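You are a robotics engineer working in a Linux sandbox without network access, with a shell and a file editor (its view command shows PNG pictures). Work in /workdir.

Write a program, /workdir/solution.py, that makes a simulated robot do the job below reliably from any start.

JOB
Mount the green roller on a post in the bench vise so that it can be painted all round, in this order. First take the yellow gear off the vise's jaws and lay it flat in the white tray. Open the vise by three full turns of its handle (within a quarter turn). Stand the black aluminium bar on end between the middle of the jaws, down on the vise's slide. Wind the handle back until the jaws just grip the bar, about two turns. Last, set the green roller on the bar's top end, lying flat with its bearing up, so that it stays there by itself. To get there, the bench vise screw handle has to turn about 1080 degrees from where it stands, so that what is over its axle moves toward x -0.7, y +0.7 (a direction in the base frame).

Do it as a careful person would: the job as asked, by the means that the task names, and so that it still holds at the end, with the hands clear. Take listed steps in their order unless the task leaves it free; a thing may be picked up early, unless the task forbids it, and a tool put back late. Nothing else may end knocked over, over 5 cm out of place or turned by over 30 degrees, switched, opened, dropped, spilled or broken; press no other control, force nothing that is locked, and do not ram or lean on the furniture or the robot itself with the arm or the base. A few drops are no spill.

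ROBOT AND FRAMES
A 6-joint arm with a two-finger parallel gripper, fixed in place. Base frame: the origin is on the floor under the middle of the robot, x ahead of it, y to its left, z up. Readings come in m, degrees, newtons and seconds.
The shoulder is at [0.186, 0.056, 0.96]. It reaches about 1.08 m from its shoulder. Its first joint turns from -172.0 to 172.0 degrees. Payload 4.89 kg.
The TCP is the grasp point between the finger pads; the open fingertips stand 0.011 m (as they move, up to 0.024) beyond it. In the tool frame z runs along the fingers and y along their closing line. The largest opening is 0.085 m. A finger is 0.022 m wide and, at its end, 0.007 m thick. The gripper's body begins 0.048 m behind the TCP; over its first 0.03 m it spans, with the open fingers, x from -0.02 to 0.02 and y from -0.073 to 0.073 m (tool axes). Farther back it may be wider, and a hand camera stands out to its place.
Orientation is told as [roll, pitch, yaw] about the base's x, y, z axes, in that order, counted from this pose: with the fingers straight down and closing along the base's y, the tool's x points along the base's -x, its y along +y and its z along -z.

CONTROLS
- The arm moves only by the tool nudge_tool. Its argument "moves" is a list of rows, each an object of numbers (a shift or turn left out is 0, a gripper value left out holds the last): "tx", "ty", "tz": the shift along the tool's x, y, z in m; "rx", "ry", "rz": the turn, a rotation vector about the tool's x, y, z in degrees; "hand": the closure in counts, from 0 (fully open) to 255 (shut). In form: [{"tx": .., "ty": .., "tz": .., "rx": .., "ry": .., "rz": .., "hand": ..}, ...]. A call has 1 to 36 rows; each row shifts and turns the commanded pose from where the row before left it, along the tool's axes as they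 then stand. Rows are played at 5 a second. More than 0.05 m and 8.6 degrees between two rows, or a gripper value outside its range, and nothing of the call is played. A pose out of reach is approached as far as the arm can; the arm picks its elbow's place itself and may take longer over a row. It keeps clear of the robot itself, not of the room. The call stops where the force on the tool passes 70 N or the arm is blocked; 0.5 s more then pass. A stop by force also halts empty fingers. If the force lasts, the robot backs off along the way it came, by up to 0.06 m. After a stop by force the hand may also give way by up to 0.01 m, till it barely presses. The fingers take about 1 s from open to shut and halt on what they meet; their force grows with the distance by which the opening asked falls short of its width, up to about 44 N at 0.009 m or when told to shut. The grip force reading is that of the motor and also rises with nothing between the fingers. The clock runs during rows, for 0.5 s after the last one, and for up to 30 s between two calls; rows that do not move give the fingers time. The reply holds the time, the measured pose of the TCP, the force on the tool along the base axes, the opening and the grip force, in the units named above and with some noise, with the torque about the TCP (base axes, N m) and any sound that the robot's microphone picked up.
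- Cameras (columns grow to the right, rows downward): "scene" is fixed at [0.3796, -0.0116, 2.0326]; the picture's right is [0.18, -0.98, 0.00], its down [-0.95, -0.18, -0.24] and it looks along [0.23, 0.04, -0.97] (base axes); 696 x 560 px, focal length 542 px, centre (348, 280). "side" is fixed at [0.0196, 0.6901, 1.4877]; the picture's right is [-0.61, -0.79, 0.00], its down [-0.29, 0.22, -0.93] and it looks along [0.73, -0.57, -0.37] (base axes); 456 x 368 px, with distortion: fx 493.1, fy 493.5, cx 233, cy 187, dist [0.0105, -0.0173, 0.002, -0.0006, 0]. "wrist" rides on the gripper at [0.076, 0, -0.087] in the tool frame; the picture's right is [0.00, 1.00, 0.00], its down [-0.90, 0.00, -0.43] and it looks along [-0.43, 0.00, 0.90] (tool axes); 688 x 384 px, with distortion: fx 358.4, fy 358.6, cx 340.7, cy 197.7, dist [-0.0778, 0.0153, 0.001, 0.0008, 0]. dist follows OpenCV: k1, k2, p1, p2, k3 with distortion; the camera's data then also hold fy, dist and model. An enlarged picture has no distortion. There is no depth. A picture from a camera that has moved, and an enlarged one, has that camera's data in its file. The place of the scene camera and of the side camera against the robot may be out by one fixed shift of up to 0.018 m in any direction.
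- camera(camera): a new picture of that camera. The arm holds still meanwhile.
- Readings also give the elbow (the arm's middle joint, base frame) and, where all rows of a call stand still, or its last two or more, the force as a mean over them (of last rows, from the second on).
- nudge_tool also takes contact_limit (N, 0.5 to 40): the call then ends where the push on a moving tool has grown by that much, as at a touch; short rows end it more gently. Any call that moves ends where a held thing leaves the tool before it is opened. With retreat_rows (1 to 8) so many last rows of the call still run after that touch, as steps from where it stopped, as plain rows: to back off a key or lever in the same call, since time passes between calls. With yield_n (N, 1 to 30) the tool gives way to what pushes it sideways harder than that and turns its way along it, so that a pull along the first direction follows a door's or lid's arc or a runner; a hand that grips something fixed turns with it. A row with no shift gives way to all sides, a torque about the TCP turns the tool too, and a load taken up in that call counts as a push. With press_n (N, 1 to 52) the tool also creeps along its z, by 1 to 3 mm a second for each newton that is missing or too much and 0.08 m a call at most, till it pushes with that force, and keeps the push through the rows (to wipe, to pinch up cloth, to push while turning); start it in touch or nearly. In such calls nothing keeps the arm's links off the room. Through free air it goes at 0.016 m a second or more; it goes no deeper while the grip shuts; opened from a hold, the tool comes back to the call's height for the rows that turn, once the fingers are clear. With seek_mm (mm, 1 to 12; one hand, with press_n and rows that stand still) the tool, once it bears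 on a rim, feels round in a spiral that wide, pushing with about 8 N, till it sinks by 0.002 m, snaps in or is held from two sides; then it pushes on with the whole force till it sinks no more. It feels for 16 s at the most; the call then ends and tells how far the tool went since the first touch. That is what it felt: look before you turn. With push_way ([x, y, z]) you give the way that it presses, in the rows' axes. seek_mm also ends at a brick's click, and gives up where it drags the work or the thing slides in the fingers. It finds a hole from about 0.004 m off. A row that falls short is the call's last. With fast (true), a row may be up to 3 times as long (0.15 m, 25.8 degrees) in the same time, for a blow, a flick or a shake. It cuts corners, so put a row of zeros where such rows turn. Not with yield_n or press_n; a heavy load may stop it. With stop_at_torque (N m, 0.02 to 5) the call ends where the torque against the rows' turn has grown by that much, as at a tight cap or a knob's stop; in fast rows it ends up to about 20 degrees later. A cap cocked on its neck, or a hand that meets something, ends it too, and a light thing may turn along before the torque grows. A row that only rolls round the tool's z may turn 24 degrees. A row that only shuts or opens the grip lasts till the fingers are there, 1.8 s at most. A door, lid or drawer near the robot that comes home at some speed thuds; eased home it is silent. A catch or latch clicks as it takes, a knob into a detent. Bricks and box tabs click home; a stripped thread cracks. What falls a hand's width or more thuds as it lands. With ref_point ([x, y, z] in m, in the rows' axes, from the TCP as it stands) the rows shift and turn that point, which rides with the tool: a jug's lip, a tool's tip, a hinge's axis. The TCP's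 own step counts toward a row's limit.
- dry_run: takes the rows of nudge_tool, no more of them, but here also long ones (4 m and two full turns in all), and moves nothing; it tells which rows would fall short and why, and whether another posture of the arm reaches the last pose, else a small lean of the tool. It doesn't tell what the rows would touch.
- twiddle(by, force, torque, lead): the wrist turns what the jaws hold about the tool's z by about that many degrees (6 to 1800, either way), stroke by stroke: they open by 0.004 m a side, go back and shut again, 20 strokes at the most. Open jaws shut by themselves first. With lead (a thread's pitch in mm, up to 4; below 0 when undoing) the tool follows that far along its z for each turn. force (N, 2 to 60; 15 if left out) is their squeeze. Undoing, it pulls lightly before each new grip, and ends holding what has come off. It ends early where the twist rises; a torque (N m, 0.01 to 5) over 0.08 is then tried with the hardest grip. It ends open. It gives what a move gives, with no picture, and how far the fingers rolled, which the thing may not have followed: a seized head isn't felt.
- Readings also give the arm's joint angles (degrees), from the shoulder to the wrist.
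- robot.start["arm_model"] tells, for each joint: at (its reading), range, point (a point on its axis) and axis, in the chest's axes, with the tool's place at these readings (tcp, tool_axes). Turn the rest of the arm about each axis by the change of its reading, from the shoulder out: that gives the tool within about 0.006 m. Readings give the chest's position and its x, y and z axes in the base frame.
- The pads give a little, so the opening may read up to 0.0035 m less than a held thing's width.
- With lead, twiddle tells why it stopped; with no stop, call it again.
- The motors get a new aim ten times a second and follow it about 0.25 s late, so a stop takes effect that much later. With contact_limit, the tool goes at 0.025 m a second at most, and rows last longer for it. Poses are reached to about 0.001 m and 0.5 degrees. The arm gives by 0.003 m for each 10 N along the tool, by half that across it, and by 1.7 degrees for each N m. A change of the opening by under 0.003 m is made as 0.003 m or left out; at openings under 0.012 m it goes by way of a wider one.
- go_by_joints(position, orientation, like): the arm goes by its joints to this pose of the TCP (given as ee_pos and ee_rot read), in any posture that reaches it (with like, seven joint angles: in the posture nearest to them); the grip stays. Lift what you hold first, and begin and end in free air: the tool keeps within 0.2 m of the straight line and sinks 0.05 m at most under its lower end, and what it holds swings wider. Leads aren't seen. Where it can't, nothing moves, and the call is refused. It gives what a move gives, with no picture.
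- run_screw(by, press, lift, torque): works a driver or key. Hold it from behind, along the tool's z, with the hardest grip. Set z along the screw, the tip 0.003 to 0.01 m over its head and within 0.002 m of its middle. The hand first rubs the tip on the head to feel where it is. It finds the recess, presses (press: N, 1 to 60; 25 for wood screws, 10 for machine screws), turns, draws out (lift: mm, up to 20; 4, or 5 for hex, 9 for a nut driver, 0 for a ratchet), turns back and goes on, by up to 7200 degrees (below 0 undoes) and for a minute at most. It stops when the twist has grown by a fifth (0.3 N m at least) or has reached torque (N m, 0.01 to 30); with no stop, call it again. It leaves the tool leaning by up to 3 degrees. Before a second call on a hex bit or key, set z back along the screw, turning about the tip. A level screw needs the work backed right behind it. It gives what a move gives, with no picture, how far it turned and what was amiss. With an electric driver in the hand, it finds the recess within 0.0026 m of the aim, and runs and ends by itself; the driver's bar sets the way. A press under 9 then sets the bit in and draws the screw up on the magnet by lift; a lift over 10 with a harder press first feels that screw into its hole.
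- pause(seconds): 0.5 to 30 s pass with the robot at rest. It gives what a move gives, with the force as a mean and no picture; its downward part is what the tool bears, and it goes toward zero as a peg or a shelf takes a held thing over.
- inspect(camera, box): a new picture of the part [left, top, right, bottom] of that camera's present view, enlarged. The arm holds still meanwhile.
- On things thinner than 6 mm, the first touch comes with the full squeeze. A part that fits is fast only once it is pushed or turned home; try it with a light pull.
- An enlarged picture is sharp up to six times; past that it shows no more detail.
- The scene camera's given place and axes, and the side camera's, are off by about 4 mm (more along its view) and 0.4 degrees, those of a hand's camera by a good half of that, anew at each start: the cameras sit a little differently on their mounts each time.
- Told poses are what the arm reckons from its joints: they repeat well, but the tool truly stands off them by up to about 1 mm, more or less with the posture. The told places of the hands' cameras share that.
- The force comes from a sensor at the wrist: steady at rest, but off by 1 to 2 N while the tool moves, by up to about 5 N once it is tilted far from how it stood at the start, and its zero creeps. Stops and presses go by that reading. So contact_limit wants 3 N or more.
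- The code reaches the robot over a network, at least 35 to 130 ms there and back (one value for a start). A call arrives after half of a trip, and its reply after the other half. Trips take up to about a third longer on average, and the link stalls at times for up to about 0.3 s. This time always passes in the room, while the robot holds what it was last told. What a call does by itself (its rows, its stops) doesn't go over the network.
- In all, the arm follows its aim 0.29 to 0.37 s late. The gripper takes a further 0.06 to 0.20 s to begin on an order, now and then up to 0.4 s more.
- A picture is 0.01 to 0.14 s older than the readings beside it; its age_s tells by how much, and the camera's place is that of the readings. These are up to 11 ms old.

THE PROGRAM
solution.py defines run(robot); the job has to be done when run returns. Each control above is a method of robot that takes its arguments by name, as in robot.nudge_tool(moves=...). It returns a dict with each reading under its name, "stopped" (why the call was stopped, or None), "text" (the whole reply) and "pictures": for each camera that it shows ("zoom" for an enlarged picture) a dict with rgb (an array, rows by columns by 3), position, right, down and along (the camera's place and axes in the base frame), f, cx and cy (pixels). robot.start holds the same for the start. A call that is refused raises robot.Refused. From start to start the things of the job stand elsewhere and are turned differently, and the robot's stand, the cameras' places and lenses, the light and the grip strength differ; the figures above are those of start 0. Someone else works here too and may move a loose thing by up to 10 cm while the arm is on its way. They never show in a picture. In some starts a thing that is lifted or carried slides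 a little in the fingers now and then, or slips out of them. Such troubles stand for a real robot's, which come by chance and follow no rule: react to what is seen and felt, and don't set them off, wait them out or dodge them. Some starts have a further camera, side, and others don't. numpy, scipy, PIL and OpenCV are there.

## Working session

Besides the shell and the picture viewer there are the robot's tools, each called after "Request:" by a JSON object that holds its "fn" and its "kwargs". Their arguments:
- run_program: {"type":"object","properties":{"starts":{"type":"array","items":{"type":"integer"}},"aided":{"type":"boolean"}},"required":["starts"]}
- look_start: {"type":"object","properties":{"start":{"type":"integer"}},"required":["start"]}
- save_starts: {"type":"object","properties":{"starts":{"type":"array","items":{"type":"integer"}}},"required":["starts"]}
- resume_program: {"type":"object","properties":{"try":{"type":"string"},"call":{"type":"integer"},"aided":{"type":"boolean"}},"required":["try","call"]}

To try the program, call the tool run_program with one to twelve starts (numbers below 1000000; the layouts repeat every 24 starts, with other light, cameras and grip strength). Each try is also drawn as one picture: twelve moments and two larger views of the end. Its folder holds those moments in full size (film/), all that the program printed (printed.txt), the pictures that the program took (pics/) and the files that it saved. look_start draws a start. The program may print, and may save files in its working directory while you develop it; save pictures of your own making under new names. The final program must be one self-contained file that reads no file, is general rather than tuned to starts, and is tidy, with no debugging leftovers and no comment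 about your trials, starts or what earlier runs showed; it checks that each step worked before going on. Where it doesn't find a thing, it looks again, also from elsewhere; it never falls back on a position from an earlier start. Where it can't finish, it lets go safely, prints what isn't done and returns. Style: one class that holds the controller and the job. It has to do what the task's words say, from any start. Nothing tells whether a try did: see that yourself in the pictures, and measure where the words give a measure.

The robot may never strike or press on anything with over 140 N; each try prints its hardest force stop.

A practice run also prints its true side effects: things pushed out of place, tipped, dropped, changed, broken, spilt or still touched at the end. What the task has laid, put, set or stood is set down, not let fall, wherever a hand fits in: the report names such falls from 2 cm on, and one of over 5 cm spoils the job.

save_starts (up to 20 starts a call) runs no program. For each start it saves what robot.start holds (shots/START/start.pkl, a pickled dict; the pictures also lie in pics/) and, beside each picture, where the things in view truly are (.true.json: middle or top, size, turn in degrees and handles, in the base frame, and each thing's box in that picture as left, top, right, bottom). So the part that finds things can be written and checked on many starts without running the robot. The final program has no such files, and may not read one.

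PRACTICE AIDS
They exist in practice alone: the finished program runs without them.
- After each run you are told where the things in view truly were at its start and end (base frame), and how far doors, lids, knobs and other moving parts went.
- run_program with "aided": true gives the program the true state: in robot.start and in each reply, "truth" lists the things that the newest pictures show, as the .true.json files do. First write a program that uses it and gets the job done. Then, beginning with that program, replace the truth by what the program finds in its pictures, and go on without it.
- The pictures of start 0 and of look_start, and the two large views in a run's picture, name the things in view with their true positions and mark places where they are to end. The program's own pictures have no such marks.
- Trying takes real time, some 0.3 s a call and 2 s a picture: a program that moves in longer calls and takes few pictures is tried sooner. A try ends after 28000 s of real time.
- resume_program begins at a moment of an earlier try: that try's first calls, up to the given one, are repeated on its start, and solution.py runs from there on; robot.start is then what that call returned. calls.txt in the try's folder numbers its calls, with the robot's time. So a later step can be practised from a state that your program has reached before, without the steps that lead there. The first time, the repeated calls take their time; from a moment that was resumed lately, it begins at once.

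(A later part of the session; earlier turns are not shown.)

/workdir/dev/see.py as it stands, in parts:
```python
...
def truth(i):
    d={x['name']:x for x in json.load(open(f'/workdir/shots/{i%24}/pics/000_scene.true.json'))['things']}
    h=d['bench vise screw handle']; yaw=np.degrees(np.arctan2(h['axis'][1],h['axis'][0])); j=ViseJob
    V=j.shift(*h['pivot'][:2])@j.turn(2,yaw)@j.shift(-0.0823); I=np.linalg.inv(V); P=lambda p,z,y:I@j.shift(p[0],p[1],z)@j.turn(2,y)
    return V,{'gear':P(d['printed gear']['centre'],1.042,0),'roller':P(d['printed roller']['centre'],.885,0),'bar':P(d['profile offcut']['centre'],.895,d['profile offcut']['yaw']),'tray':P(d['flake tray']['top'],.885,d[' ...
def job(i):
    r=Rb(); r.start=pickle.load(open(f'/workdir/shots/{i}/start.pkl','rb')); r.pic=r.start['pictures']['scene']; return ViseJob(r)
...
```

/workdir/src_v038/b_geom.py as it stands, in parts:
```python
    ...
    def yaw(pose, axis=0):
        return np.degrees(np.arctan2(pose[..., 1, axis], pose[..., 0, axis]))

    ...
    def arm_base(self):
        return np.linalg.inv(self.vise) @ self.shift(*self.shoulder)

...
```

```bash
cd /workdir && cat src/e_see.py
```

```text
    # -------------------------------------------------------------------- seeing

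    def look(self, camera="wrist"):
        """A new picture, with maps of how much each pixel looks like each thing; the robot itself is blanked."""
        view = dict(self.robot.camera(camera=camera)["pictures"][camera], camera=camera, pose=np.eye(4))
        view["pose"][:3] = np.transpose([view[key] for key in ("right", "down", "along", "position")])
        view["mount"] = np.linalg.inv(self.tool_in_base) @ view["pose"]
        red, green, blue = cv2.split(cv2.GaussianBlur(np.float32(view["rgb"]) / 255, (0, 0), 0.7))
        total = red + green + blue + 0.1
        light = total / np.percentile(total, 85)
        yellow = np.clip(12 * (green - blue - np.abs(red - green)) / total - 0.6, 0, 1)
        size = int(0.006 * view["f"] / max(view["position"][2] - self.BENCH_Z, 0.12)) * 2 + 3
        thin_lines = cv2.morphologyEx(light, cv2.MORPH_TOPHAT, np.ones((size, size)))
        thin_lines += 0.5 * cv2.morphologyEx(np.minimum(light, 1.2), cv2.MORPH_GRADIENT, np.ones((3, 3)))
        view["maps"] = {"gear": 2 * yellow,
                        "roller": np.clip(20 * (green - np.maximum(red, blue)) / total - 0.6, 0, 2) * (1 - yellow),
                        "bar": -2.5 * np.log(light),
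                        "shade": -2 * light,
                        "vise": np.where(yellow < 0.3, 2.5 * np.log(blue + 0.05), np.nan),
                        "tray": np.where(light > 0.4, 15 * thin_lines, np.nan)}
        beads = [self.place(self.tool, self.hand_beads(self.opening))]
        beads = np.vstack(beads + self.arm_beads(self.links(self.joints)) * (camera != "wrist"))
        depths = self.apply(np.linalg.inv(self.eye(view)), beads[:, :3])[:, 2]
        hidden = np.zeros(light.shape, np.uint8)
        for pixel, radius, depth in zip(self.project(view, beads[:, :3]), beads[:, 3], depths):
            if depth > radius + 0.02:
                cv2.circle(hidden, tuple(map(int, pixel)), int(view["f"] * (radius + 0.001) / depth) + 1, 1, -1)
        for likeness in view["maps"].values():
            likeness[hidden > 0] = np.nan
        view["maps"]["pads"] = 4 * np.log(total - 0.07)
        return view

    def eye(self, view):
        return np.linalg.inv(self.vise) @ view["pose"] @ self.mounts[view["camera"]]

    def project(self, view, points):
        """The pixels at which points appear; far outside the picture for points behind the camera."""
        local = self.apply(np.linalg.inv(self.eye(view)), points)
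        x, y = np.moveaxis(local[..., :2] / np.maximum(local[..., 2:], 1e-4), -1, 0).clip(-3, 3)
        k1, k2, p1, p2, k3 = view.get("dist", np.zeros(5))
        r = np.minimum(x * x + y * y, 2)
        gain = 1 + r * (k1 + r * (k2 + r * k3))
        x, y = x * gain + 2 * p1 * x * y + p2 * (r + 2 * x * x), y * gain + p1 * (r + 2 * y * y) + 2 * p2 * x * y
        return np.stack([view["cx"] + view["f"] * x, view["cy"] + view.get("fy", view["f"]) * y], -1) - 0.5

    def sample(self, view, name, points):
        """How much each point looks like the named thing; not a number where it is not seen."""
        column, row = np.moveaxis(self.project(view, points), -1, 0)
        return map_coordinates(view["maps"][name], [row, column], order=1, cval=np.nan)

    def in_sight(self, eyes, points, name):
        """Whether nothing but the named thing stands between each point and the camera's pose."""
        rays = eyes[..., :3, 3] - points
        rays /= np.linalg.norm(rays, axis=1)[:, None]
        track = points[..., None, :] + np.geomspace(0.005, 0.2, 14)[:, None] * rays[:, None]
        return self.distance(np.pad(track, ((0, 0), (0, 0), (0, 1))), (name,)) > 0

    @staticmethod
    def edges(segments, spacing=0.002):
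        """An outline: rows of (point, normal) along segments given as (end, end, normal)."""
        rows = []
        for a, b, normal in segments:
            count = int(np.linalg.norm(np.subtract(b, a)) / spacing) + 1
            points = a + np.outer(np.arange(0.5, count) / count, np.subtract(b, a))
            rows.append(np.c_[points, np.tile(normal / np.linalg.norm(normal), (count, 1))])
        return np.vstack(rows)

    def rectangle(self, middle, half, corner, spacing=0.002):
        """The outline of a level rectangle without its corners."""
        (x, y), (inner_x, inner_y) = half, np.subtract(half, corner)
        outline = self.edges([((s * x, -inner_y, 0), (s * x, inner_y, 0), (s, 0, 0)) for s in (-1, 1)]
                             + [((-inner_x, s * y, 0), (inner_x, s * y, 0), (0, s, 0)) for s in (-1, 1)], spacing)
        return outline + (*middle, 0, 0, 0)

    def vise_outline(self):
        """The edges of the bright anvil and of the bench top."""
        anvil = self.rectangle((-0.1094, 0, 0.9826), (0.0263, 0.0253), 0.004, 0.0015)
        y, z = self.BENCH_EDGE, self.BENCH_Z
        bench = self.edges([((-0.55, y, z), (-0.13, y, z), (0, -1, 0)),
                            ((0.049, 0.06, z), (0.049, 0.28, z), (1, 0, 0))], 0.005)
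        return np.vstack([anvil, bench])

    def plate_outline(self):
        """The edges of the fixed jaw plate's bright top."""
        return self.rectangle((-self.PLATE / 2, 0, self.JAW_Z - 0.0005), (self.PLATE / 2, 0.045), 0.0025)

    def pad_outline(self):
        """The edges of the grey sides of the open fingers, in the tool frame."""
        side, heel, inner, outer = 0.0106, -0.0256, 0.0440, 0.0494
        return self.edges([segment for s in (-1, 1) for segment in (
            ((side, s * inner, heel), (side, s * inner, 0.008), (0, -s, 0)),
            ((side, s * outer, heel), (side, s * outer, -0.002), (0, s, 0)),
            ((side - 0.0042, s * inner, heel), (side - 0.0042, s * (outer - 0.001), heel), (-1, 0, 0)))], 0.001)

    def bearing_outline(self):
        """The edges between the dark and the bright rings of the roller's bearing, with normals toward the bright."""
        ring = self.turn(2, np.arange(0, 360, 12))[:, :3, 0]
        return np.vstack([np.c_[radius * ring + (0, 0, self.BEARING_TOP), side * ring]
                          for radius, side in zip(self.BEARING_RINGS, (-1, 1, -1, 1))])

    def outline(self, name, view, pose):
        """The silhouette of a thing in its own frame; of the tray, the rim, with normals that point inward."""
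        if name == "tray":
            return self.rectangle((0, 0, self.TRAY_HEIGHT), self.TRAY_HALF - 0.0014, 0.012) * (1, 1, 1, -1, -1, 1)
        if name == "bar":
            corners = np.array(list(itertools.product((-0.5, 0.5), repeat=3)))
            corners *= self.BAR_LENGTH, self.BAR_WIDTH, self.BAR_WIDTH
        else:
            radius, *heights = self.disc(name)
            radius -= self.TOOTH_DEPTH / 2 * (name == "gear")
            corners = self.apply(self.turn(2, np.arange(0, 360, 10)), [(radius, 0, z) for z in heights]).reshape(-1, 3)
        pixels = np.float32(self.project(view, self.apply(pose, corners)))
        hull = corners[cv2.convexHull(pixels, returnPoints=False)[:, 0]]
        eye = (np.linalg.inv(pose) @ self.eye(view))[:3, 3]
        ends = np.roll(hull, -1, 0)
        normals = np.cross(ends - hull, eye - hull)
        normals *= np.sign(((hull - corners.mean(0)) * normals).sum(1))[:, None]
        outline = self.edges(zip(hull, ends, normals))
        if name == "roller" and eye[2] > self.BEARING_TOP:
            outline = np.vstack([outline, self.bearing_outline()[:30]])
        return outline[self.in_sight(self.eye(view), self.apply(pose, outline[:, :3]) + (0, 0, 0.002), name)]

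    def bar_marks(self, view, pose):
        """The lying bar's groove, and its ends against the bench: they stay crisp where its sides fade into shadow."""
        groove = self.rectangle((0, 0, self.BAR_WIDTH / 2), (self.BAR_LENGTH / 2, 0.0032), 0.003, 0.004)
        groove = groove[self.in_sight(self.eye(view), self.apply(pose, groove[:, :3]) + (0, 0, 0.002), "bar")]
        silhouette, eye = self.outline("bar", view, pose), self.eye(view)[:3, 3]
        rays = self.apply(pose, silhouette[:, :3]) - eye
        over_bench = eye[1] + rays[:, 1] * (self.BENCH_Z - eye[2]) / rays[:, 2] > self.BENCH_EDGE + 0.003
        return groove, np.tile(silhouette[over_bench & (np.abs(silhouette[:, 3]) > 0.5)], (4, 1))

    def contrast(self, view, name, outline, poses, width):
        """For each pose and outline point, how much more the inside looks like the thing than the outside."""
        depth = np.linalg.norm(self.apply(poses.reshape(-1, 4, 4)[0], outline[:1, :3]) - self.eye(view)[:3, 3])
        step = max(width, depth / view["f"]) * outline[:, 3:]
        inner, outer = (self.sample(view, name, self.apply(poses, outline[:, :3] + side * step))
                        for side in ((0, 2) if name == "tray" else (-1, 1)))
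        return np.tanh(inner - outer)

    def agreement(self, views, name, outlines, pose, width):
        """How well the outlines, one for each view, fit at the pose: up to 1, and less if much is hidden."""
        found = np.concatenate([self.contrast(view, name, edges, pose, width) for view, edges in zip(views, outlines)])
        return float(np.nansum(found) / max(np.isfinite(found).sum(), 0.6 * len(found), 1))

    def fit(self, views, name, pose, steps, outline=None, count=2):
        """Climb from the pose to where the outline fits best; gives that pose and how well it fits, up to 1.

        The steps, `count` to each side and then ever finer, lead along x, y, z and about x, y, z of the thing.
        """
        grid = self.grid(*(step * np.arange(-count, count + 1) if step else [0] for step in steps)).T
        width = first_width = 1.5 * max(steps[:3])
        while width > 0.0002:
            outlines = [self.outline(name, view, pose) if outline is None else outline for view in views]
            poses = pose @ self.motion(grid[:, :3], grid[:, 3:])
            scores = sum(np.nansum(self.contrast(view, name, edges, poses, width), -1)
                         for view, edges in zip(views, outlines))
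            pose = poses[np.argmax(scores - 1e-3 * np.abs(grid).sum(1))]
            grid, width = 0.6 * grid, 0.6 * width
        return pose, self.agreement(views, name, outlines, pose, first_width)

    def nearest_edges(self, view, name, outline, pose, reach):
        """For outline points with an edge within `reach` pixels: the points, the edges' pixels and weighted normals."""
        pixels, beside = (self.project(view, self.apply(pose, outline[:, :3] + step * outline[:, 3:]))
                          for step in (0, 1e-4))
        normals = (beside - pixels) / np.linalg.norm(beside - pixels, axis=1)[:, None].clip(1e-9)
        offsets = np.arange(-reach - 1, reach + 1.1, 0.5)
        column, row = np.moveaxis(pixels[:, None] + offsets[:, None] * normals[:, None], -1, 0)
        profiles = map_coordinates(view["maps"][name], [row, column], order=1, cval=np.nan)
        falls, offsets = np.nan_to_num(profiles[:, :-4] - profiles[:, 4:]), offsets[2:-2]
        peaks = (falls * np.exp(-0.5 * (offsets / reach) ** 2)).argmax(1)
        tops = falls[np.arange(len(falls)), peaks]
        around = np.abs(offsets - offsets[peaks, None]) <= 1.5
        weights = (falls - 0.5 * tops[:, None]).clip(1e-9) * around
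        found = (tops > (0.1 if name == "shade" else 0.6)) & (falls != 0).all(1, where=around)
        edges = pixels + normals * (weights @ offsets / weights.sum(1))[:, None]
        return outline[found, :3], edges[found], (normals * np.tanh(2 * tops)[:, None])[found]

    def snap(self, views, name, pose, spread, pivot=(0, 0, 0), reaches=(8, 5, 3, 3)):
        """Move a thing's outline onto the edges in the pictures, with as little change of its pose as will do.

        The spread tells how far it may well have gone along and about its x, y and z, turning about the pivot.
        """
        def moved(shares):
            move, spin = np.split(shares * spread, 2, -1)
            return pose @ self.motion(move + pivot, spin) @ self.shift(*np.negative(pivot))

        shares = np.zeros(6)
        for reach in np.repeat(reaches, 3):
            poses = moved(shares + 0.01 * np.eye(7, 6, -1))
            misfits = []
            for view in views:
                silhouette = self.outline(name, view, poses[0])
                marks = {"shade": silhouette} if name == "bar" else {name: silhouette, "shade": self.bearing_outline()}
                for likeness, outline in marks.items():
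                    points, edges, normals = self.nearest_edges(view, likeness, outline, poses[0], reach)
                    misfits.append(((self.project(view, self.apply(poses, points)) - edges) * normals).sum(-1))
            misfit, *tried = np.hstack(misfits)
            slopes = (tried - misfit) / 0.01
            weighted = slopes / (0.5 + (misfit / (0.3 * reach)) ** 2)
            shares -= np.linalg.solve(weighted @ slopes.T + 3 * np.eye(6), weighted @ misfit + 3 * shares)
        return moved(shares)

    def spot_vise(self, view):
        """The pose of the vise, from the yellow gear on its jaws and the edges round it, and how well it fits."""
        _, _, sizes, middles = cv2.connectedComponentsWithStats(np.uint8(view["maps"]["gear"] > 1))
        eye, outline = self.eye(view), self.vise_outline()
        dx, dy, spin = np.array(list(itertools.product(*[np.arange(-0.015, 0.016, 0.005)] * 2, range(0, 360, 3)))).T
        fits = [(np.eye(4), 0.0)]
        for blob in 1 + np.argsort(-sizes[1:, cv2.CC_STAT_AREA])[:3]:
            ray = eye[:3, :3] @ np.append((middles[blob] - (view["cx"], view["cy"])) / view["f"], 1)
            x, y, _ = eye[:3, 3] + ray * (self.JAW_Z + self.GEAR_DISC - eye[2, 3]) / ray[2]
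            poses = self.shift(x + dx, y + dy) @ self.turn(2, spin)
            best = poses[np.nansum(self.contrast(view, "vise", outline, poses, 0.006), -1).argmax()]
            fits.append(self.fit([view], "vise", best, (0.003, 0.003, 0, 0, 0, 1.0), outline))
        return max(fits, key=lambda fit: fit[1])

    def locate_camera(self, views):
        """Shift the hand's camera so that the open fingers show where they are; whether they were made out."""
        eye = self.tool_in_base @ views[0]["mount"]
        views = [dict(view, pose=eye) for view in views]
        seen, quality = self.fit(views, "pads", self.tool, (0.001, 0.001, 0.0015, 0, 0, 0), self.pad_outline(), 6)
        if quality > self.GOOD_FIT["pads"]:
            self.mounts["wrist"] = np.linalg.inv(eye) @ self.tool_in_base @ np.linalg.inv(self.vise @ seen) @ eye
        return quality > self.GOOD_FIT["pads"]

    def calibrate(self, views):
        """Settle the vise's pose and the hand camera's seat from differently turned views; how well they fit."""
        play = 0.0002 if self.locate_camera(views) else 0.002
        spread = np.array([0.02, 0.02, 2.0, play, play, 2 * play, 0.3, 0.3, 0.3])
        outline, first, mount = np.vstack([self.vise_outline(), self.plate_outline()]), self.vise, self.mounts["wrist"]
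        marks, pivot = outline[::8, :3], self.shift(*np.linalg.inv(views[0]["mount"])[:3, 3])

        def adopt(shares):
            x = shares * spread
            self.vise = first @ self.shift(x[0], x[1]) @ self.turn(2, x[2])
            self.mounts["wrist"] = mount @ pivot @ self.motion(x[3:6], x[6:]) @ np.linalg.inv(pivot)

        def misfit(shares):
            adopt(shares)
            apart = [(self.project(view, marks) - pixels)[shown].ravel() for view, (pixels, shown) in zip(views, seen)]
            return np.concatenate([*apart, 2 * shares])

        for step in (0.003, 0.001, 0.0005):
            fits = [self.fit([view], "vise", np.eye(4), (step, step, step / 2, 0, 0, 200 * step),
                             outline[self.in_sight(self.eye(view), outline[:, :3], "gear")]) for view in views]
            seen = [(self.project(view, self.apply(pose, marks)), np.isfinite(self.sample(view, "vise", marks)))
                    for view, (pose, _) in zip(views, fits)]
            adopt(least_squares(misfit, np.zeros(9)).x)
        return min(quality for _, quality in fits)

    def measure_gap(self, view):
        """The gap between the jaws, from the bright tops of their plates as seen from above."""
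        places = np.arange(-0.004, 0.05, 0.0001)
        scores = np.nansum(self.contrast(view, "vise", self.plate_outline(), self.shift(places), 0.001), 1)
        fixed, moving = (places[part][scores[part].argmax()] for part in (places < 0.004, places > 0.012))
        return moving - fixed - self.PLATE

    def measure_post(self, view):
        """The pose of the bar as it stands on the slide, and how well its sides and its top end fit."""
        pose = self.fit([view], "bar", self.standing_bar(90), (0, 0.001, 0, 0, 0, 0))[0]
        top, half, away = -self.BAR_LENGTH / 2, self.BAR_WIDTH / 2, -np.sign(self.eye(view)[1, 3])
        top_edges = self.edges([((top, -half, z), (top, half, z), (0, 0, away)) for z in (-half, half)], 0.001)
        return self.fit([view], "bar", pose, (0, 0, 0.0005, 0, 0, 0), top_edges, 24)

    def measure_load(self, view):
        """The pose of the bar or the roller in the hand, where it can slide along the pads and turn between them."""
        name, grip = self.held
        noted, pads = self.tool @ grip, self.apply(np.linalg.inv(grip), [(0, 0, 0.015)])[0]
        spread = np.array([0.003, 0.001, 0.003, 0, 6, 1])
        if name == "bar":
            return self.snap([view], name, noted, spread, pads, (12, 8, 5, 3, 3))

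        def match(pose):
            rings = self.contrast(view, "shade", self.bearing_outline(), pose, 0.0005)
            rim = self.contrast(view, name, self.outline(name, view, pose), pose, 0.0005)
            return np.nanmean(rings) + np.nanmean(rim) - np.linalg.norm(self.difference(noted, pose)[1]) / 500

        rough = [self.fit([view], name, noted @ self.turn(1, lean), (0.002, 0, 0.002, 0, 0, 0), count=7)[0]
                 for lean in range(-32, 33, 8)]
        return max((self.snap([view], name, pose, spread, pads, (3, 2)) for pose in (noted, *rough)), key=match)

    def resting_places(self, name):
        """Points at which a thing may lie: on the bench, and a disc also in the tray, on the vise or on the post."""
        tops = [(self.BENCH_Z + self.BAR_WIDTH / 2 * (name == "bar"), (-0.95, 0.049), (-0.05, 0.23))]
        if name in ("gear", "roller"):
            tops += [(self.SLIDE_Z, (self.jaw_gap - 0.2175, -0.15), (-0.017, 0.017)),
                     (0.983, (-0.136, -0.10), (-0.025, 0.025)),
                     (self.JAW_Z, (-0.025, self.jaw_gap + 0.025), (-0.045, 0.045))]
            if self.post is not None:
                x, y, z = self.post
                tops.append((z, (x - 0.008, x + 0.009), (y - 0.008, y + 0.009)))
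        points = np.vstack([self.grid(np.arange(*xs, 0.004), np.arange(*ys, 0.004), [z]).T for z, xs, ys in tops])
        if name == "gear" and "bar" in self.things:
            along, across, _ = np.abs(self.apply(np.linalg.inv(self.things["bar"]), points)).T
            points[(along < self.BAR_LENGTH / 2) & (across < self.BAR_WIDTH / 2) & (points[:, 2] == self.BENCH_Z), 2] += self.BAR_WIDTH
        if name != "tray" and "tray" in self.things:
            points[self.in_tray(points), 2] += self.TRAY_FLOOR
        return points

    def in_tray(self, points):
        local = self.apply(np.linalg.inv(self.things["tray"]), points)
        return (np.abs(local) < (*self.TRAY_HALF, self.TRAY_HEIGHT)).all(-1)

    def search(self, name, view):
        """The pose of a thing that lies anywhere in the picture, and how well it fits."""
        points = self.resting_places(name)
        if name == "tray":
            outline, width, spins = self.outline(name, view, None)[::6], 0.004, np.arange(0, 180, 5)
            body = np.array([(0, 0, 0.03, 0.045)])
            points = points[np.isfinite(self.sample(view, name, points))]
        elif name == "bar":
            outline, width, spins = self.rectangle((0, 0, 0), (0.062, 0.013), 0.005, 0.008), 0.010, np.arange(0, 180, 8)
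            body = self.beads([((-0.05, 0, 0), (0.05, 0, 0), 0.009)])
            points = points[self.sample(view, name, points) > 0.8]
        else:
            ring = self.turn(2, np.arange(0, 360, 20))[:, :3, 0]
            outline, width, spins = np.c_[0.026 * ring + (0, 0, 0.006), ring], 0.009, [0]
            body = np.array([(0, 0, 0.023, 0.02)])
            points = points[self.sample(view, name, points[:, None] + 0.016 * ring[::3] + (0, 0, 0.008)).mean(1) > 1]
        skip = ("bench", name) if name == "bar" else ("bench", *self.things)

        def freedom(poses):
            return np.interp(self.distance(self.place(poses, body), skip), (-0.005, 0.0, 0.012), (0, 0.6, 1))

        points = points[self.distance(self.place(self.shift(*points.T), body[len(body) // 2][None]), skip) > -0.003]
        top = self.TRAY_HEIGHT if name == "tray" else 0.02
        points = points[self.in_sight(self.eye(view), points + (0, 0, top), name)]
        if len(points) == 0:
            return None, 0.0
        poses = (self.shift(*points.T)[:, None] @ self.turn(2, spins)).reshape(-1, 4, 4)
        scores = np.nansum(self.contrast(view, name, outline, poses, width), 1)
        best = np.argsort(-scores)[:3000]
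        poses = poses[best[np.argsort(-scores[best] * freedom(poses[best]))]]
        fits = []
        while len(poses) and len(fits) < 3:
            fits.append(self.refine(name, [view], poses[0]))
            poses = poses[np.linalg.norm(poses[:, :3, 3] - poses[0, :3, 3], axis=1) > 0.02]
        pose, quality = max(fits, key=lambda fit: fit[1] * freedom(fit[0]))
        supported = np.linalg.norm(points - pose[:3, 3], axis=1).min() < 0.006
        return pose, quality * (supported and freedom(pose) > 0)

    def refine(self, name, views, pose):
        steps = np.array([0.002, 0.002, 0, 0, 0, 2.0 * (name in ("bar", "tray"))])
        pose, quality = self.fit(views, name, pose, steps)
        if name == "bar":
            along, across = ((0.0006, 0, 0, 0, 0, 0), 50), ((0, 0.0006, 0, 0, 0, 0.6), 22)
            for fine, count in (along, across, along):
                marks = self.bar_marks(views[0], pose)
                pose = self.fit(views, name, pose, fine, np.vstack(marks), count)[0]
            quality = min(self.agreement(views, name, [outline], pose, 0.001) for outline in marks)
            pose = self.snap(views, name, pose, steps / 2, reaches=(2, 2))
        return pose, quality
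```

```bash
cd /workdir && cat src/f_job.py
```

```text
    # ------------------------------------------------------------------- finding

    def look_at(self, point, name=None, tilt=25, headings=range(0, 360, 15), distance=0.22, roll=None):
        """Look at the point from a new place, with the fingers near that tilt; at 25 the camera looks straight down."""
        heading, lean, distance = self.grid(headings, (0, -10, 10, -20, 20, -35, 33, -50), (distance, distance + 0.06))
        poses = self.viewpoint(self.attitude(heading, tilt + lean), point, distance)
        joints = self.solve_joints(poses)[0]
        cost = np.abs(lean) / 8 + 10 * distance + self.strain(joints) + np.abs(joints - self.joints).sum(1) / 150
        for vantage in self.vantages:
            cost += np.exp(-np.linalg.norm(poses[:, :3, 3] - vantage, axis=1) / 0.03)
        if roll is not None:
            cost += np.abs(joints[:, 5] - roll) / 20
        cost += 10 * ~self.in_sight(poses @ self.shift(*self.CAMERA_AT), np.add(point, (0, 0, 0.02)), name)
        if not self.held and self.opening < self.FULL_OPENING - 0.003:
            self.set_hand(self.FULL_OPENING)
        cost[self.room_at(poses, self.opening, self.held) < 0.03] = np.inf
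        if np.isinf(cost.min()):
            return self.look_at(point, name, tilt, headings, distance.max() + 0.06, roll) if distance.max() < 0.4 else self.look()
        self.travel(poses[cost.argmin()])
        self.vantages.append(self.tool[:3, 3])
        return self.look()

    def survey(self):
        """Find the vise from afar and measure it from near by; then find the loose things."""
        for aside in (0.12, -0.24, 0.12):
            scene = self.look("scene")
            from_afar, quality = self.spot_vise(scene)
            if quality > self.GOOD_FIT["vise"]:
                break
            self.move(self.tool @ self.shift(y=aside), contact_limit=10)
        else:
            raise RuntimeError("the vise is not to be seen")
        self.vise = from_afar
        self.glimpse(scene)
        views = []
        for roll in np.copysign(1, self.joints[5]) * np.array([110, 0, -110, -55, 55]):
            view = self.look_at((-0.05, 0, 1.0), "gear", 15, distance=0.29, roll=roll)
            pose, quality = self.fit([view], "vise", np.eye(4), (0.005, 0.005, 0, 0, 0, 0.4), self.vise_outline(), 5)
            if quality > self.GOOD_FIT["vise"]:
                self.vise = self.vise @ pose
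                views.append(view)
            if len(views) == 3:
                break
        if len(views) < 2 or self.calibrate(views) < 0.2:
            raise RuntimeError("the vise cannot be made out from near by")
        self.mounts["scene"] = np.linalg.inv(scene["pose"]) @ self.vise @ np.linalg.inv(from_afar) @ scene["pose"]
        for name in ("bar", "roller", "tray"):
            if name == "tray" or name not in self.things:
                self.find(name)

    def glimpse(self, scene):
        """Note roughly where the loose things lie; the gear, by which the vise was found, lies on the jaws."""
        self.things["gear"] = self.shift(self.jaw_gap / 2, 0, self.JAW_Z)
        for name in ("tray", "roller", "bar"):
            pose, quality = self.search(name, scene)
            if quality > 0.35:
                self.things[name] = pose

    def places_to_look(self, name):
        """Where a thing was last, where the scene camera sees it, on the vise, and then all along the bench."""
        if name in self.things:
            yield self.things[name][:3, 3]
        places = [(x, y, self.BENCH_Z) for x, y in ((-0.02, 0.1), (-0.22, 0), (-0.42, 0), (-0.62, 0), (-0.05, -0.04))]
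        for place in [(0, 0, self.JAW_Z)] * (name in ("gear", "roller")) + places:
            pose, quality = self.search(name, self.look("scene"))
            if quality > 0.3:
                yield pose[:3, 3]
            yield np.array(place)

    def find(self, name):
        """Measure from near by where a thing lies."""
        for point in self.places_to_look(name):
            for _ in range(2):
                pose, quality = self.search(name, self.look_at(point, name))
                if quality < self.GOOD_FIT[name]:
                    break
                self.things[name] = pose
                if np.linalg.norm(pose[:3, 3] - point) < 0.05:
                    return pose
                point = pose[:3, 3]
        raise RuntimeError(f"the {name} is not to be found")

    def measure_lie(self, name):
        """Note how a fallen disc lies, which may lean or be upside down, and where it has pushed its neighbours."""
        level = self.things[name]
        views = [self.look_at(level[:3, 3], name, 0, range(side, side + 61, 15)) for side in (0, 120, 240)]
        for other in {"bar", "roller"} - {name}:
            if np.linalg.norm((self.things[other] - level)[:3, 3]) < 0.12:
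                del self.things[name]
                pose, quality = self.search(other, views[0])
                self.things[name] = level
                if quality > self.GOOD_FIT[other] and np.linalg.norm((self.things[other] - pose)[:3, 3]) < 0.06:
                    self.things[other] = pose
        rim = self.fit(views, name, level @ self.shift(z=0.005), (0.003, 0.003, 0.005, 10, 10, 0))[0]
        rim = rim @ self.shift(z=self.disc(name)[1])
        middle = self.apply(rim, self.grid(*[np.arange(-0.006, 0.007, 0.0015)] * 2, [self.GEAR_HEIGHT]).T)
        shows_hole = np.nanmedian([np.ptp(self.sample(view, "bar", middle)) for view in views]) > 1
        if name == "gear":
            self.gear_on_hub = not shows_hole
        elif not shows_hole:
            raise RuntimeError("the roller lies upside down")
        pose = rim @ self.shift(z=-self.disc(name)[1])
        lies_level = pose[2, 2] > np.cos(np.radians(10.5)) and abs(pose[2, 3] - level[2, 3]) < 0.005
        self.things[name] = self.shift(*pose[:2, 3], level[2, 3]) if lies_level else pose

    def has_moved(self, name):
        """Whether a thing no longer shows at its place to the hand's camera, where that stands now."""
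        view, noted = self.look(), self.things[name]
        pose, quality = self.refine(name, [view], noted)
        if quality < self.GOOD_FIT[name] and (quality < 0.25 or self.search(name, view)[1] > quality + 0.15):
            return True
        move, spin = self.difference(noted, pose)
        return np.linalg.norm(move) > (0.008 if name == "tray" else 0.005) or np.linalg.norm(spin) > 5

    def has_slid(self):
        """Whether the load has slid or turned between the pads; if so, its new seat is noted."""
        name, grip = self.held
        seen = self.measure_load(self.look())
        move, spin = self.difference(self.tool @ grip, seen)
        move[1] = spin[0] = spin[2] = 0
        if np.linalg.norm(move) < 0.0035 and abs(spin[1]) < (1.5 if name == "bar" else 5):
            return False
        self.held = name, grip @ self.motion(move, spin)
        return True

    # ------------------------------------------------------------------ handling

    def widest(self, pose, name):
        """The opening, wide if there is room, with which the fingers come down round a thing or leave it."""
        for spare in (0.012, 0.008, 0.005):
            opening = self.grip_opening(name, spare)
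            if self.room_along(self.shift(z=np.array([0.002, 0.015, 0.035])) @ pose, opening, skip=(name,)) > 0.002:
                return opening
        return self.grip_opening(name, 0.003)

    def rise(self):
        self.move(self.shift(z=0.04) @ self.tool, step=0.01)

    def plan_transfer(self, name):
        """A grasp, the way for the load, the tool's pose at its end and whether that is the thing's goal; or None."""
        direct = self.plan_bar() if name == "bar" else self.plan_disc(name, *self.spots(name))
        if direct:
            return *direct, True
        if name == "bar":
            return self.plan_bar_shift(self.plan_bar)
        return self.plan_disc(name, *self.free_spots(name)) if name in self.upset else None

    def take(self, name, make_plan):
        """Find a thing and grip it as planned; gives the rest of the plan."""
        last_place = np.full(3, np.inf)
        for _ in range(6):
            place = self.find(name)[:3, 3]
            lay_still, last_place = np.linalg.norm(place - last_place) < 0.003, place
            if name in self.upset and name != "bar":
                self.measure_lie(name)
            plan = make_plan()
            if not plan and lay_still:
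                raise RuntimeError(f"the arm cannot bring the {name} from where it lies to its place")
            if not plan:
                continue
            grasp, *rest = plan
            opening = self.widest(grasp, name)
            self.set_hand(opening)
            self.travel(self.shift(z=0.035) @ grasp)
            if not lay_still and self.has_moved(name):
                continue
            self.move(grasp, step=0.005, contact_limit=8)
            if np.linalg.norm((self.tool - grasp)[:3, 3]) < 0.004:
                self.set_hand(0)
                if abs(self.opening - self.width(name)) < 0.005:
                    spin = 0 if name == "bar" else self.yaw(np.linalg.inv(self.things[name]) @ grasp, 1) - 90
                    self.held = name, np.linalg.inv(grasp) @ self.things[name] @ self.turn(2, spin)
                    self.upset.discard(name)
                    return rest
                self.set_hand(opening)
            self.upset.add(name)
            self.rise()
        raise RuntimeError(f"the fingers get no hold of the {name}")

    def has_lost_load(self):
        """Whether the load has slipped out; if so, it is noted as lying below the hand, and the hand rises."""
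        name, grip = self.held
        if self.opening > self.width(name) - 0.007 and "left the tool" not in (self.reading["stopped"] or ""):
            return False
        self.things[name] = self.shift(*(self.tool @ grip)[:2, 3], self.BENCH_Z)
        self.held = None
        self.upset.add(name)
        self.reading = self.robot.pause(seconds=1.5)
        self.rise()
        return True

    def lower(self, release, tolerance):
        """Lower the load till it rests on something; whether that is near the height that was meant."""
        if self.tool[2, 3] > release[2, 3] + 0.008:
            self.move(self.shift(z=0.006) @ release, step=0.005, contact_limit=5)
            if self.has_lost_load():
                return False
        height = np.inf
        for _ in range(8):
            touched = self.move(self.shift(z=-0.008) @ release, step=0.0008, contact_limit=3.5)
            if self.has_lost_load() or not touched:
                return False
            before, height = height, self.tool[2, 3] - release[2, 3]
            if height < 0.001 or before - height < 0.0008:
                return height < tolerance
        return False

    def let_go(self):
        name, grip = self.held
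        self.things[name], self.held = self.tool @ grip, None
        self.set_hand(self.widest(self.tool, name))
        self.rise()

    def deliver(self, path, release, to_goal=False):
        """Bring the load along the path and set it down, minding slides; whether it was set down at its goal."""
        name = self.held[0]
        for attempt in range(8):
            stopped = self.move(path[0], step=0.012) or self.play(path[1:])
            if self.has_lost_load():
                return False
            if name == "gear":
                astray = to_goal and attempt == 0 and self.has_moved("tray")
                if astray:
                    self.find("tray")
            else:
                astray = to_goal and self.has_slid()
            if not stopped and not astray:
                onto_post = to_goal and name == "roller"
                if self.lower(release, 0.006 if onto_post else 0.018) and not (onto_post and self.has_slid()):
                    self.let_go()
                    return to_goal
                if not self.held:
                    return False
                self.move(path[-1], step=0.012)
                if name == "gear":
                    self.find("tray")
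            plan = to_goal and attempt < 5 and self.plan_release(*self.goals(name))
            to_goal = bool(plan)
            plan = plan or self.plan_release(*self.parking_places(name))
            if not plan:
                break
            path, release = plan
        raise RuntimeError(f"the {name} cannot be set down")

    def bring(self, name, is_placed):
        """Take a thing to its goal, and again if it slips out on the way or does not stay there."""
        for _ in range(10):
            if self.deliver(*self.take(name, lambda: self.plan_transfer(name))) and is_placed():
                return
        raise RuntimeError(f"the {name} does not stay in its place")

    def lay_aside(self):
        plan = self.held and self.plan_release(*self.parking_places(self.held[0]))
        if plan:
            self.deliver(*plan)

    def ferry_gear(self):
        """Lay the gear on the far end of the bar, reach into the tray with that and roll the gear off."""
        self.find("bar")
        plan = self.plan_ferry()
        if not plan:
            self.deliver(*self.take("bar", lambda: self.plan_bar_shift(self.plan_ferry)))
        elif np.linalg.norm(self.things["gear"][:3, 3] - plan[-1]) > 0.006:
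            self.deliver(*self.take("gear", lambda: self.plan_disc("gear", plan[-1][None], np.zeros(1))))
        else:
            path, tipping, _ = self.take("bar", self.plan_ferry)
            if not (self.move(path[0], step=0.005) or self.move(*path[1:], tipping[0], step=0.008)):
                self.play(tipping[1:], contact_limit=8)
                self.things["gear"] = self.things["tray"] @ self.shift(z=self.TRAY_FLOOR)
                self.move(self.tool @ self.shift(z=-0.07), step=0.003)
            if not self.has_lost_load():
                self.lay_aside()

    # ---------------------------------------------------------------- the handle

    def wind(self, end):
        """Push the handle round to the angle with the shut fingers, which stay at it."""
        sense = np.sign(end - self.handle_angle)
        first, last = self.handle_angle - 25 * sense, end - self.FINGER_LAG * sense
        angles = np.linspace(first, last, int(abs(last - first) / 10) + 2)
        self.set_hand(0)
        self.travel(self.crank_poses(self.style, first, 0.04))
        stopped = (self.move(self.crank_poses(self.style, first), step=0.005, contact_limit=8)
                   or self.play(self.crank_poses(self.style, angles[1:])))
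        if stopped:
            raise RuntimeError(f"the handle cannot be wound ({stopped})")
        self.handle_angle = end

    def leave_handle(self, sense):
        angle = self.handle_angle - (self.FINGER_LAG + 8) * sense
        self.move(self.crank_poses(self.style, angle), self.crank_poses(self.style, angle, 0.04))

    def push_on_handle(self, angle):
        """Close the vise to the angle; gives the force on the fingers as they rest there."""
        self.play(self.crank_poses(self.style, np.full(5, angle + self.FINGER_LAG)))
        self.handle_angle = angle
        return self.vise[:3, :3].T @ self.reading["contact_force"]

    def look_at_gap(self):
        return self.measure_gap(self.look_at((self.jaw_gap / 2, 0, self.JAW_Z)))

    # ------------------------------------------------------------------- the job

    def gear_lies_in_tray(self):
        gear = self.find("gear")
        if self.has_moved("tray"):
            self.find("tray")
        return self.in_tray(gear[None, :3, 3])[0]

    def clear_jaws(self):
        self.find("gear")
        if self.plan_transfer("gear"):
            return self.bring("gear", self.gear_lies_in_tray)
        for _ in range(10):
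            self.ferry_gear()
            if self.gear_lies_in_tray():
                return
        raise RuntimeError("the gear does not get into the tray")

    def open_vise(self):
        self.style, gap = self.plan_crank(), self.look_at_gap()
        for _ in range(3):
            sense = np.sign(1080 - self.handle_angle)
            self.wind(1080)
            self.leave_handle(sense)
            turned = 360 * (self.look_at_gap() - gap) / self.PITCH
            if abs(turned - 1080) < 150:
                return
            self.handle_angle = turned
        raise RuntimeError("the jaws do not follow the handle")

    def bar_stands(self):
        """Whether the bar is seen to stand on the slide between the middle of the jaws; its place is noted."""
        for tilt in (-5, -25):
            view = self.look_at((self.jaw_gap / 2, 0, self.JAW_Z), "bar", tilt, (82, 90, 98, 262, 270, 278))
            pose, quality = self.measure_post(view)
            if quality > 0.2:
                self.things["bar"], self.post = pose, pose[:3, 3] + (0, 0, self.BAR_LENGTH / 2)
                return True
        return False

    def stand_bar(self):
        self.bring("bar", self.bar_stands)

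    def close_vise(self):
        touch = 360 * (self.BAR_WIDTH - self.first_gap) / self.PITCH
        self.wind(touch + 66)
        idle = np.median([self.push_on_handle(touch + ahead) for ahead in (60, 52, 44, 36, 28)], 0)
        pushes = [0.0, 0.0]
        for ahead in range(20, -101, -6):
            pushes.append((self.push_on_handle(touch + ahead) - idle) @ self.turn(0, touch + ahead)[:3, 1])
            gripped = pushes[-1] > 7 or (ahead < -24 and np.mean(pushes[-3:]) > 2)
            if gripped:
                break
        self.leave_handle(-1)
        if not gripped or not self.bar_stands():
            raise RuntimeError("the jaws do not grip the bar")

    def mount_roller(self):
        self.bring("roller", lambda: np.linalg.norm(self.find("roller")[:3, 3] - self.post) < 0.009)

    def withdraw(self):
        """Set down what is still held, and take the hand away."""
        self.lay_aside()
        if self.held:
            self.move(self.shift(z=-0.3) @ self.tool, step=0.004, contact_limit=5)
            self.let_go()
        self.move(self.tool @ self.shift(z=-0.04), contact_limit=10)

    def run(self):
        steps = [("find the vise and the things", self.survey),
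                 ("lay the gear in the tray", self.clear_jaws),
                 ("open the vise by three turns", self.open_vise),
                 ("stand the bar between the jaws", self.stand_bar),
                 ("wind the jaws onto the bar", self.close_vise),
                 ("set the roller on the bar", self.mount_roller)]
        try:
            while steps:
                steps[0][1]()
                steps.pop(0)
            print("The roller is mounted on the bar.")
        except (RuntimeError, self.robot.Refused) as trouble:
            print(f"Stopped: {trouble}. Not done: {'; '.join(words for words, _ in steps)}.")
        try:
            self.withdraw()
        except (RuntimeError, self.robot.Refused) as trouble:
            print(f"The hand could not withdraw: {trouble}.")


def run(robot):
    ViseJob(robot).run()
```

```bash
cd /workdir && cat dev/l19f.py; echo -----; cat dev/l19e.py; echo ----; cat dev/ed.py; ls runs | tail -5; ls runs/041*; cat runs/041*/log.txt | cut -c1-200 | tail -40
```

```text
import sys; sys.path.insert(0,'/workdir/dev')
from see import *
j=job(19); V,th=truth(19); j.vise=V; j.things=dict(th)
for x in (-.30,-.34,-.38):
    row=[]
    for yaw in range(66,150,25):
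        j.things['bar']=j.shift(x,-.005,.895)@j.turn(2,yaw); t=time.time(); p=j.plan_ferry(); row.append(f"{yaw}:{'Y' if p else '-'}({time.time()-t:.1f}s)")
        if p:
            G=np.linalg.inv(p[0])@j.things['bar']; seat=np.linalg.inv(j.things['bar'])@j.shift(*p[3]); e=np.linalg.inv(j.things['tray'])@p[2][[0,13,-1]]@G@seat
            q=j.plan_disc('gear',p[3][None],np.zeros(1))
            row.append(f"seat {(1000*e[:,:3,3]).round().tolist()} disc {q is not None} q {j.solve_joints(p[2][-1])[0].round()}\n")
    print(x,*row)
j.things['bar']=th['bar']
t=time.time(); p=j.plan_bar_shift(j.plan_ferry); print(time.time()-t, p and (p[2]@np.linalg.inv(p[0])@th['bar'])[:3,3], p and j.yaw(p[2]@np.linalg.inv(p[0])@th['bar']))
-----
import sys; sys.path.insert(0,'/workdir/dev')
from see import *
j=job(19); V,th=truth(19); j.vise=V; j.things=dict(th); j.handle_angle=1080; j.things['gear']=j.things['tray']@j.shift(z=.004)
for x in (-.26,-.30,-.34,-.38):
    row=[]
    for yaw in range(41,200,15):
        j.things['bar']=j.shift(x,-.005,.895)@j.turn(2,yaw); row.append(f"{yaw}:{'Y' if j.plan_bar() else '-'}")
    print(x,*row)
j.things['bar']=th['bar']
t=time.time(); p=j.plan_bar_shift(); print(time.time()-t, p and (p[1]@np.linalg.inv(p[0])@th['bar'])[:3,3], p and j.yaw(p[1]@np.linalg.inv(p[0])@th['bar']))
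----
def sub(f,a,b):
    f='/workdir/src/'+f+'.py'; s=open(f).read(); assert s.count(a)==1,(f,a,s.count(a)); open(f,'w').write(s.replace(a,b))
def swap(f,start,end,new):
    f='/workdir/src/'+f+'.py'; s=open(f).read(); assert s.count(start)==1 and s.count(end)==1,(s.count(start),s.count(end))
    open(f,'w').write(s[:s.index(start)]+new+s[s.index(end):])
038_start158
038_start159
039_start19
040_start19
041_start19
calls.txt
film
film.png
log.txt
pics
printed.txt
solution.py
       #17 [55] plan_ferry -> None  (0.3s)
       #17 [55] plan_ferry -> None  (0.3s)
       #17 [55] plan_ferry -> None  (0.3s)
       #17 [55] plan_ferry -> None  (0.3s)
       #17 [55] plan_ferry -> None  (0.3s)
       #17 [55] plan_ferry -> None  (0.3s)
       #17 [55] plan_ferry -> None  (0.3s)
       #17 [55] plan_ferry -> None  (0.3s)
       #17 [55] plan_ferry -> None  (0.3s)
       #17 [55] plan_ferry -> None  (0.4s)
       #17 [55] plan_ferry -> None  (0.3s)
       #17 [55] plan_ferry -> None  (0.4s)
       #17 [55] plan_ferry -> None  (0.4s)
       #17 [55] plan_ferry -> None  (0.3s)
       #17 [55] plan_ferry -> None  (0.3s)
       #17 [55] plan_ferry -> None  (0.3s)
       #17 [55] plan_ferry -> None  (0.3s)
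       #17 [55] plan_ferry -> None  (0.4s)
       #17 [55] plan_ferry -> None  (0.3s)
       #17 [55] plan_ferry -> None  (0.3s)
       #17 [55] plan_ferry -> None  (0.3s)
       #17 [55] plan_ferry -> None  (0.3s)
       #17 [55] plan_ferry -> None  (0.3s)
       #17 [55] plan_ferry -> None  (0.4s)
       #17 [55] plan_ferry -> None  (0.3s)
       #17 [55] plan_ferry -> None  (0.3s)
       #17 [55] plan_ferry -> None  (0.3s)
       #17 [55] plan_ferry -> (P[-351.   -73.6  902. ] y-64 t80.0, arr(16, 4, 4), arr(59, 4, 4), [-0.4013  0.028   0.905 ])  (0.4s)
       #17 [55] plan_ferry -> None  (0.4s)
       #17 [55] plan_ferry -> (P[-311.   -73.6  902. ] y-64 t80.0, arr(18, 4, 4), arr(59, 4, 4), [-0.3613  0.028   0.905 ])  (0.4s)
       #17 [55] plan_ferry -> None  (0.4s)
       #17 [55] plan_ferry -> (P[-351.   -58.6  902. ] y-64 t80.0, arr(17, 4, 4), arr(59, 4, 4), [-0.4013  0.043   0.905 ])  (0.4s)
       #17 [55] plan_ferry -> None  (0.5s)
       #17 [55] plan_ferry -> (P[-311.   -58.6  902. ] y-64 t80.0, arr(18, 4, 4), arr(59, 4, 4), [-0.3613  0.043   0.905 ])  (0.5s)
       #17 [55] plan_ferry -> None  (0.4s)
       #17 [55] plan_ferry -> (P[-271.   -73.6  902. ] y-64 t80.0, arr(20, 4, 4), arr(59, 4, 4), [-0.3213  0.028   0.905 ])  (0.4s)
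       #17 [55] plan_ferry -> None  (0.3s)
       #17 [55] plan_ferry -> (P[-271.   -58.6  902. ] y-64 t80.0, arr(20, 4, 4), arr(59, 4, 4), [-0.3213  0.043   0.905 ])  (0.4s)
       #17 [55] plan_ferry -> None  (0.3s)
     #17 [55] plan_bar_shift fn -> None  (15.6s)
```

```bash
cd /workdir && cat dev/see.py | head -60; python3 - <<'E'
import sys; sys.path.insert(0,'/workdir/dev')
from see import *
j=job(19); V,th=truth(19); j.vise=V; j.things=dict(th)
print('shoulder in vise', j.arm_base[:3,3], j.yaw(j.arm_base))
for k,v in th.items(): print(k,(1000*v[:3,3]).round(), round(float(j.yaw(v))), 'dist', np.linalg.norm(v[:3,3]-j.arm_base[:3,3]).round(3))
E
```

```text
import pickle,json,sys,time,glob,os
src=''.join(open(f'/workdir/src/{n}.py').read() for n in ('a_head','b_geom','c_motion','d_plan','e_see','f_job'))
exec(src)
from PIL import Image
np.set_printoptions(precision=4,suppress=True,linewidth=200)
class Rb:
    def camera(s,camera): return {'pictures':{camera:s.pic}}
def truth(i):
    d={x['name']:x for x in json.load(open(f'/workdir/shots/{i%24}/pics/000_scene.true.json'))['things']}
    h=d['bench vise screw handle']; yaw=np.degrees(np.arctan2(h['axis'][1],h['axis'][0])); j=ViseJob
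    V=j.shift(*h['pivot'][:2])@j.turn(2,yaw)@j.shift(-0.0823); I=np.linalg.inv(V); P=lambda p,z,y:I@j.shift(p[0],p[1],z)@j.turn(2,y)
    return V,{'gear':P(d['printed gear']['centre'],1.042,0),'roller':P(d['printed roller']['centre'],.885,0),'bar':P(d['profile offcut']['centre'],.895,d['profile offcut']['yaw']),'tray':P(d['flake tray']['top'],.885,d['flake tray']['yaw']+90)}
def job(i):
    r=Rb(); r.start=pickle.load(open(f'/workdir/shots/{i}/start.pkl','rb')); r.pic=r.start['pictures']['scene']; return ViseJob(r)
def wrist(j,path,gap=.085):
    c=json.load(open(path.replace('.png','.json'))); c['rgb']=np.array(Image.open(path).convert('RGB')); j.robot.pic=c
    r,dn,al,p=(np.array(c[k]) for k in ('right','down','along','position'))
    z=-0.431*dn+0.902*al; z/=np.linalg.norm(z); R=np.c_[np.cross(r,z),r,z]
    j.reading=dict(j.reading,ee_pos=p-R@j.CAMERA_AT,ee_rot=Rotation.from_matrix(R@np.diag([-1,1,-1])).as_euler('xyz',degrees=True),finger_gap=gap)
    return j.look()
def err(j,a,b,period=360): return np.r_[1000*(a[:3,3]-b[:3,3]),j.wrap(j.yaw(a)-j.yaw(b),period)].round(1)
def draw(j,view,rows,scale=1):
    im=np.array(view['rgb']).copy(); im[np.isnan(view['maps']['vise'])]//=2
    for p in j.project(view,rows): cv2.circle(im,(int(p[0]*8),int(p[1]*8)),6,(255,0,0),-1,cv2.LINE_AA,3)
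    return cv2.resize(im,None,fx=scale,fy=scale,interpolation=cv2.INTER_AREA)
SHOTS=sorted(int(os.path.basename(d)) for d in glob.glob('/workdir/shots/*'))
def calibrated(run):
    i=int(run.split('start')[1]); j=job(i); T,th=truth(i); V,q=j.spot_vise(j.look('scene')); j.vise=V
    fs=sorted(glob.glob(run+'/pics/*_wrist.png')); vs=[wrist(j,f) for f in fs[2:5]]
    j.vise=V@j.spot_vise(vs[0])[0]; j.calibrate(vs); return j,T,th,fs,vs
shoulder in vise [ 0.2132 -0.795   0.9599] -180.0
gear [   3.    5. 1042.] -180 dist 0.831
roller [-487.    5.  885.] -180 dist 1.066
bar [-362.  -19.  895.] 41 dist 0.968
tray [-691.    1.  885.] -155 dist 1.207
```

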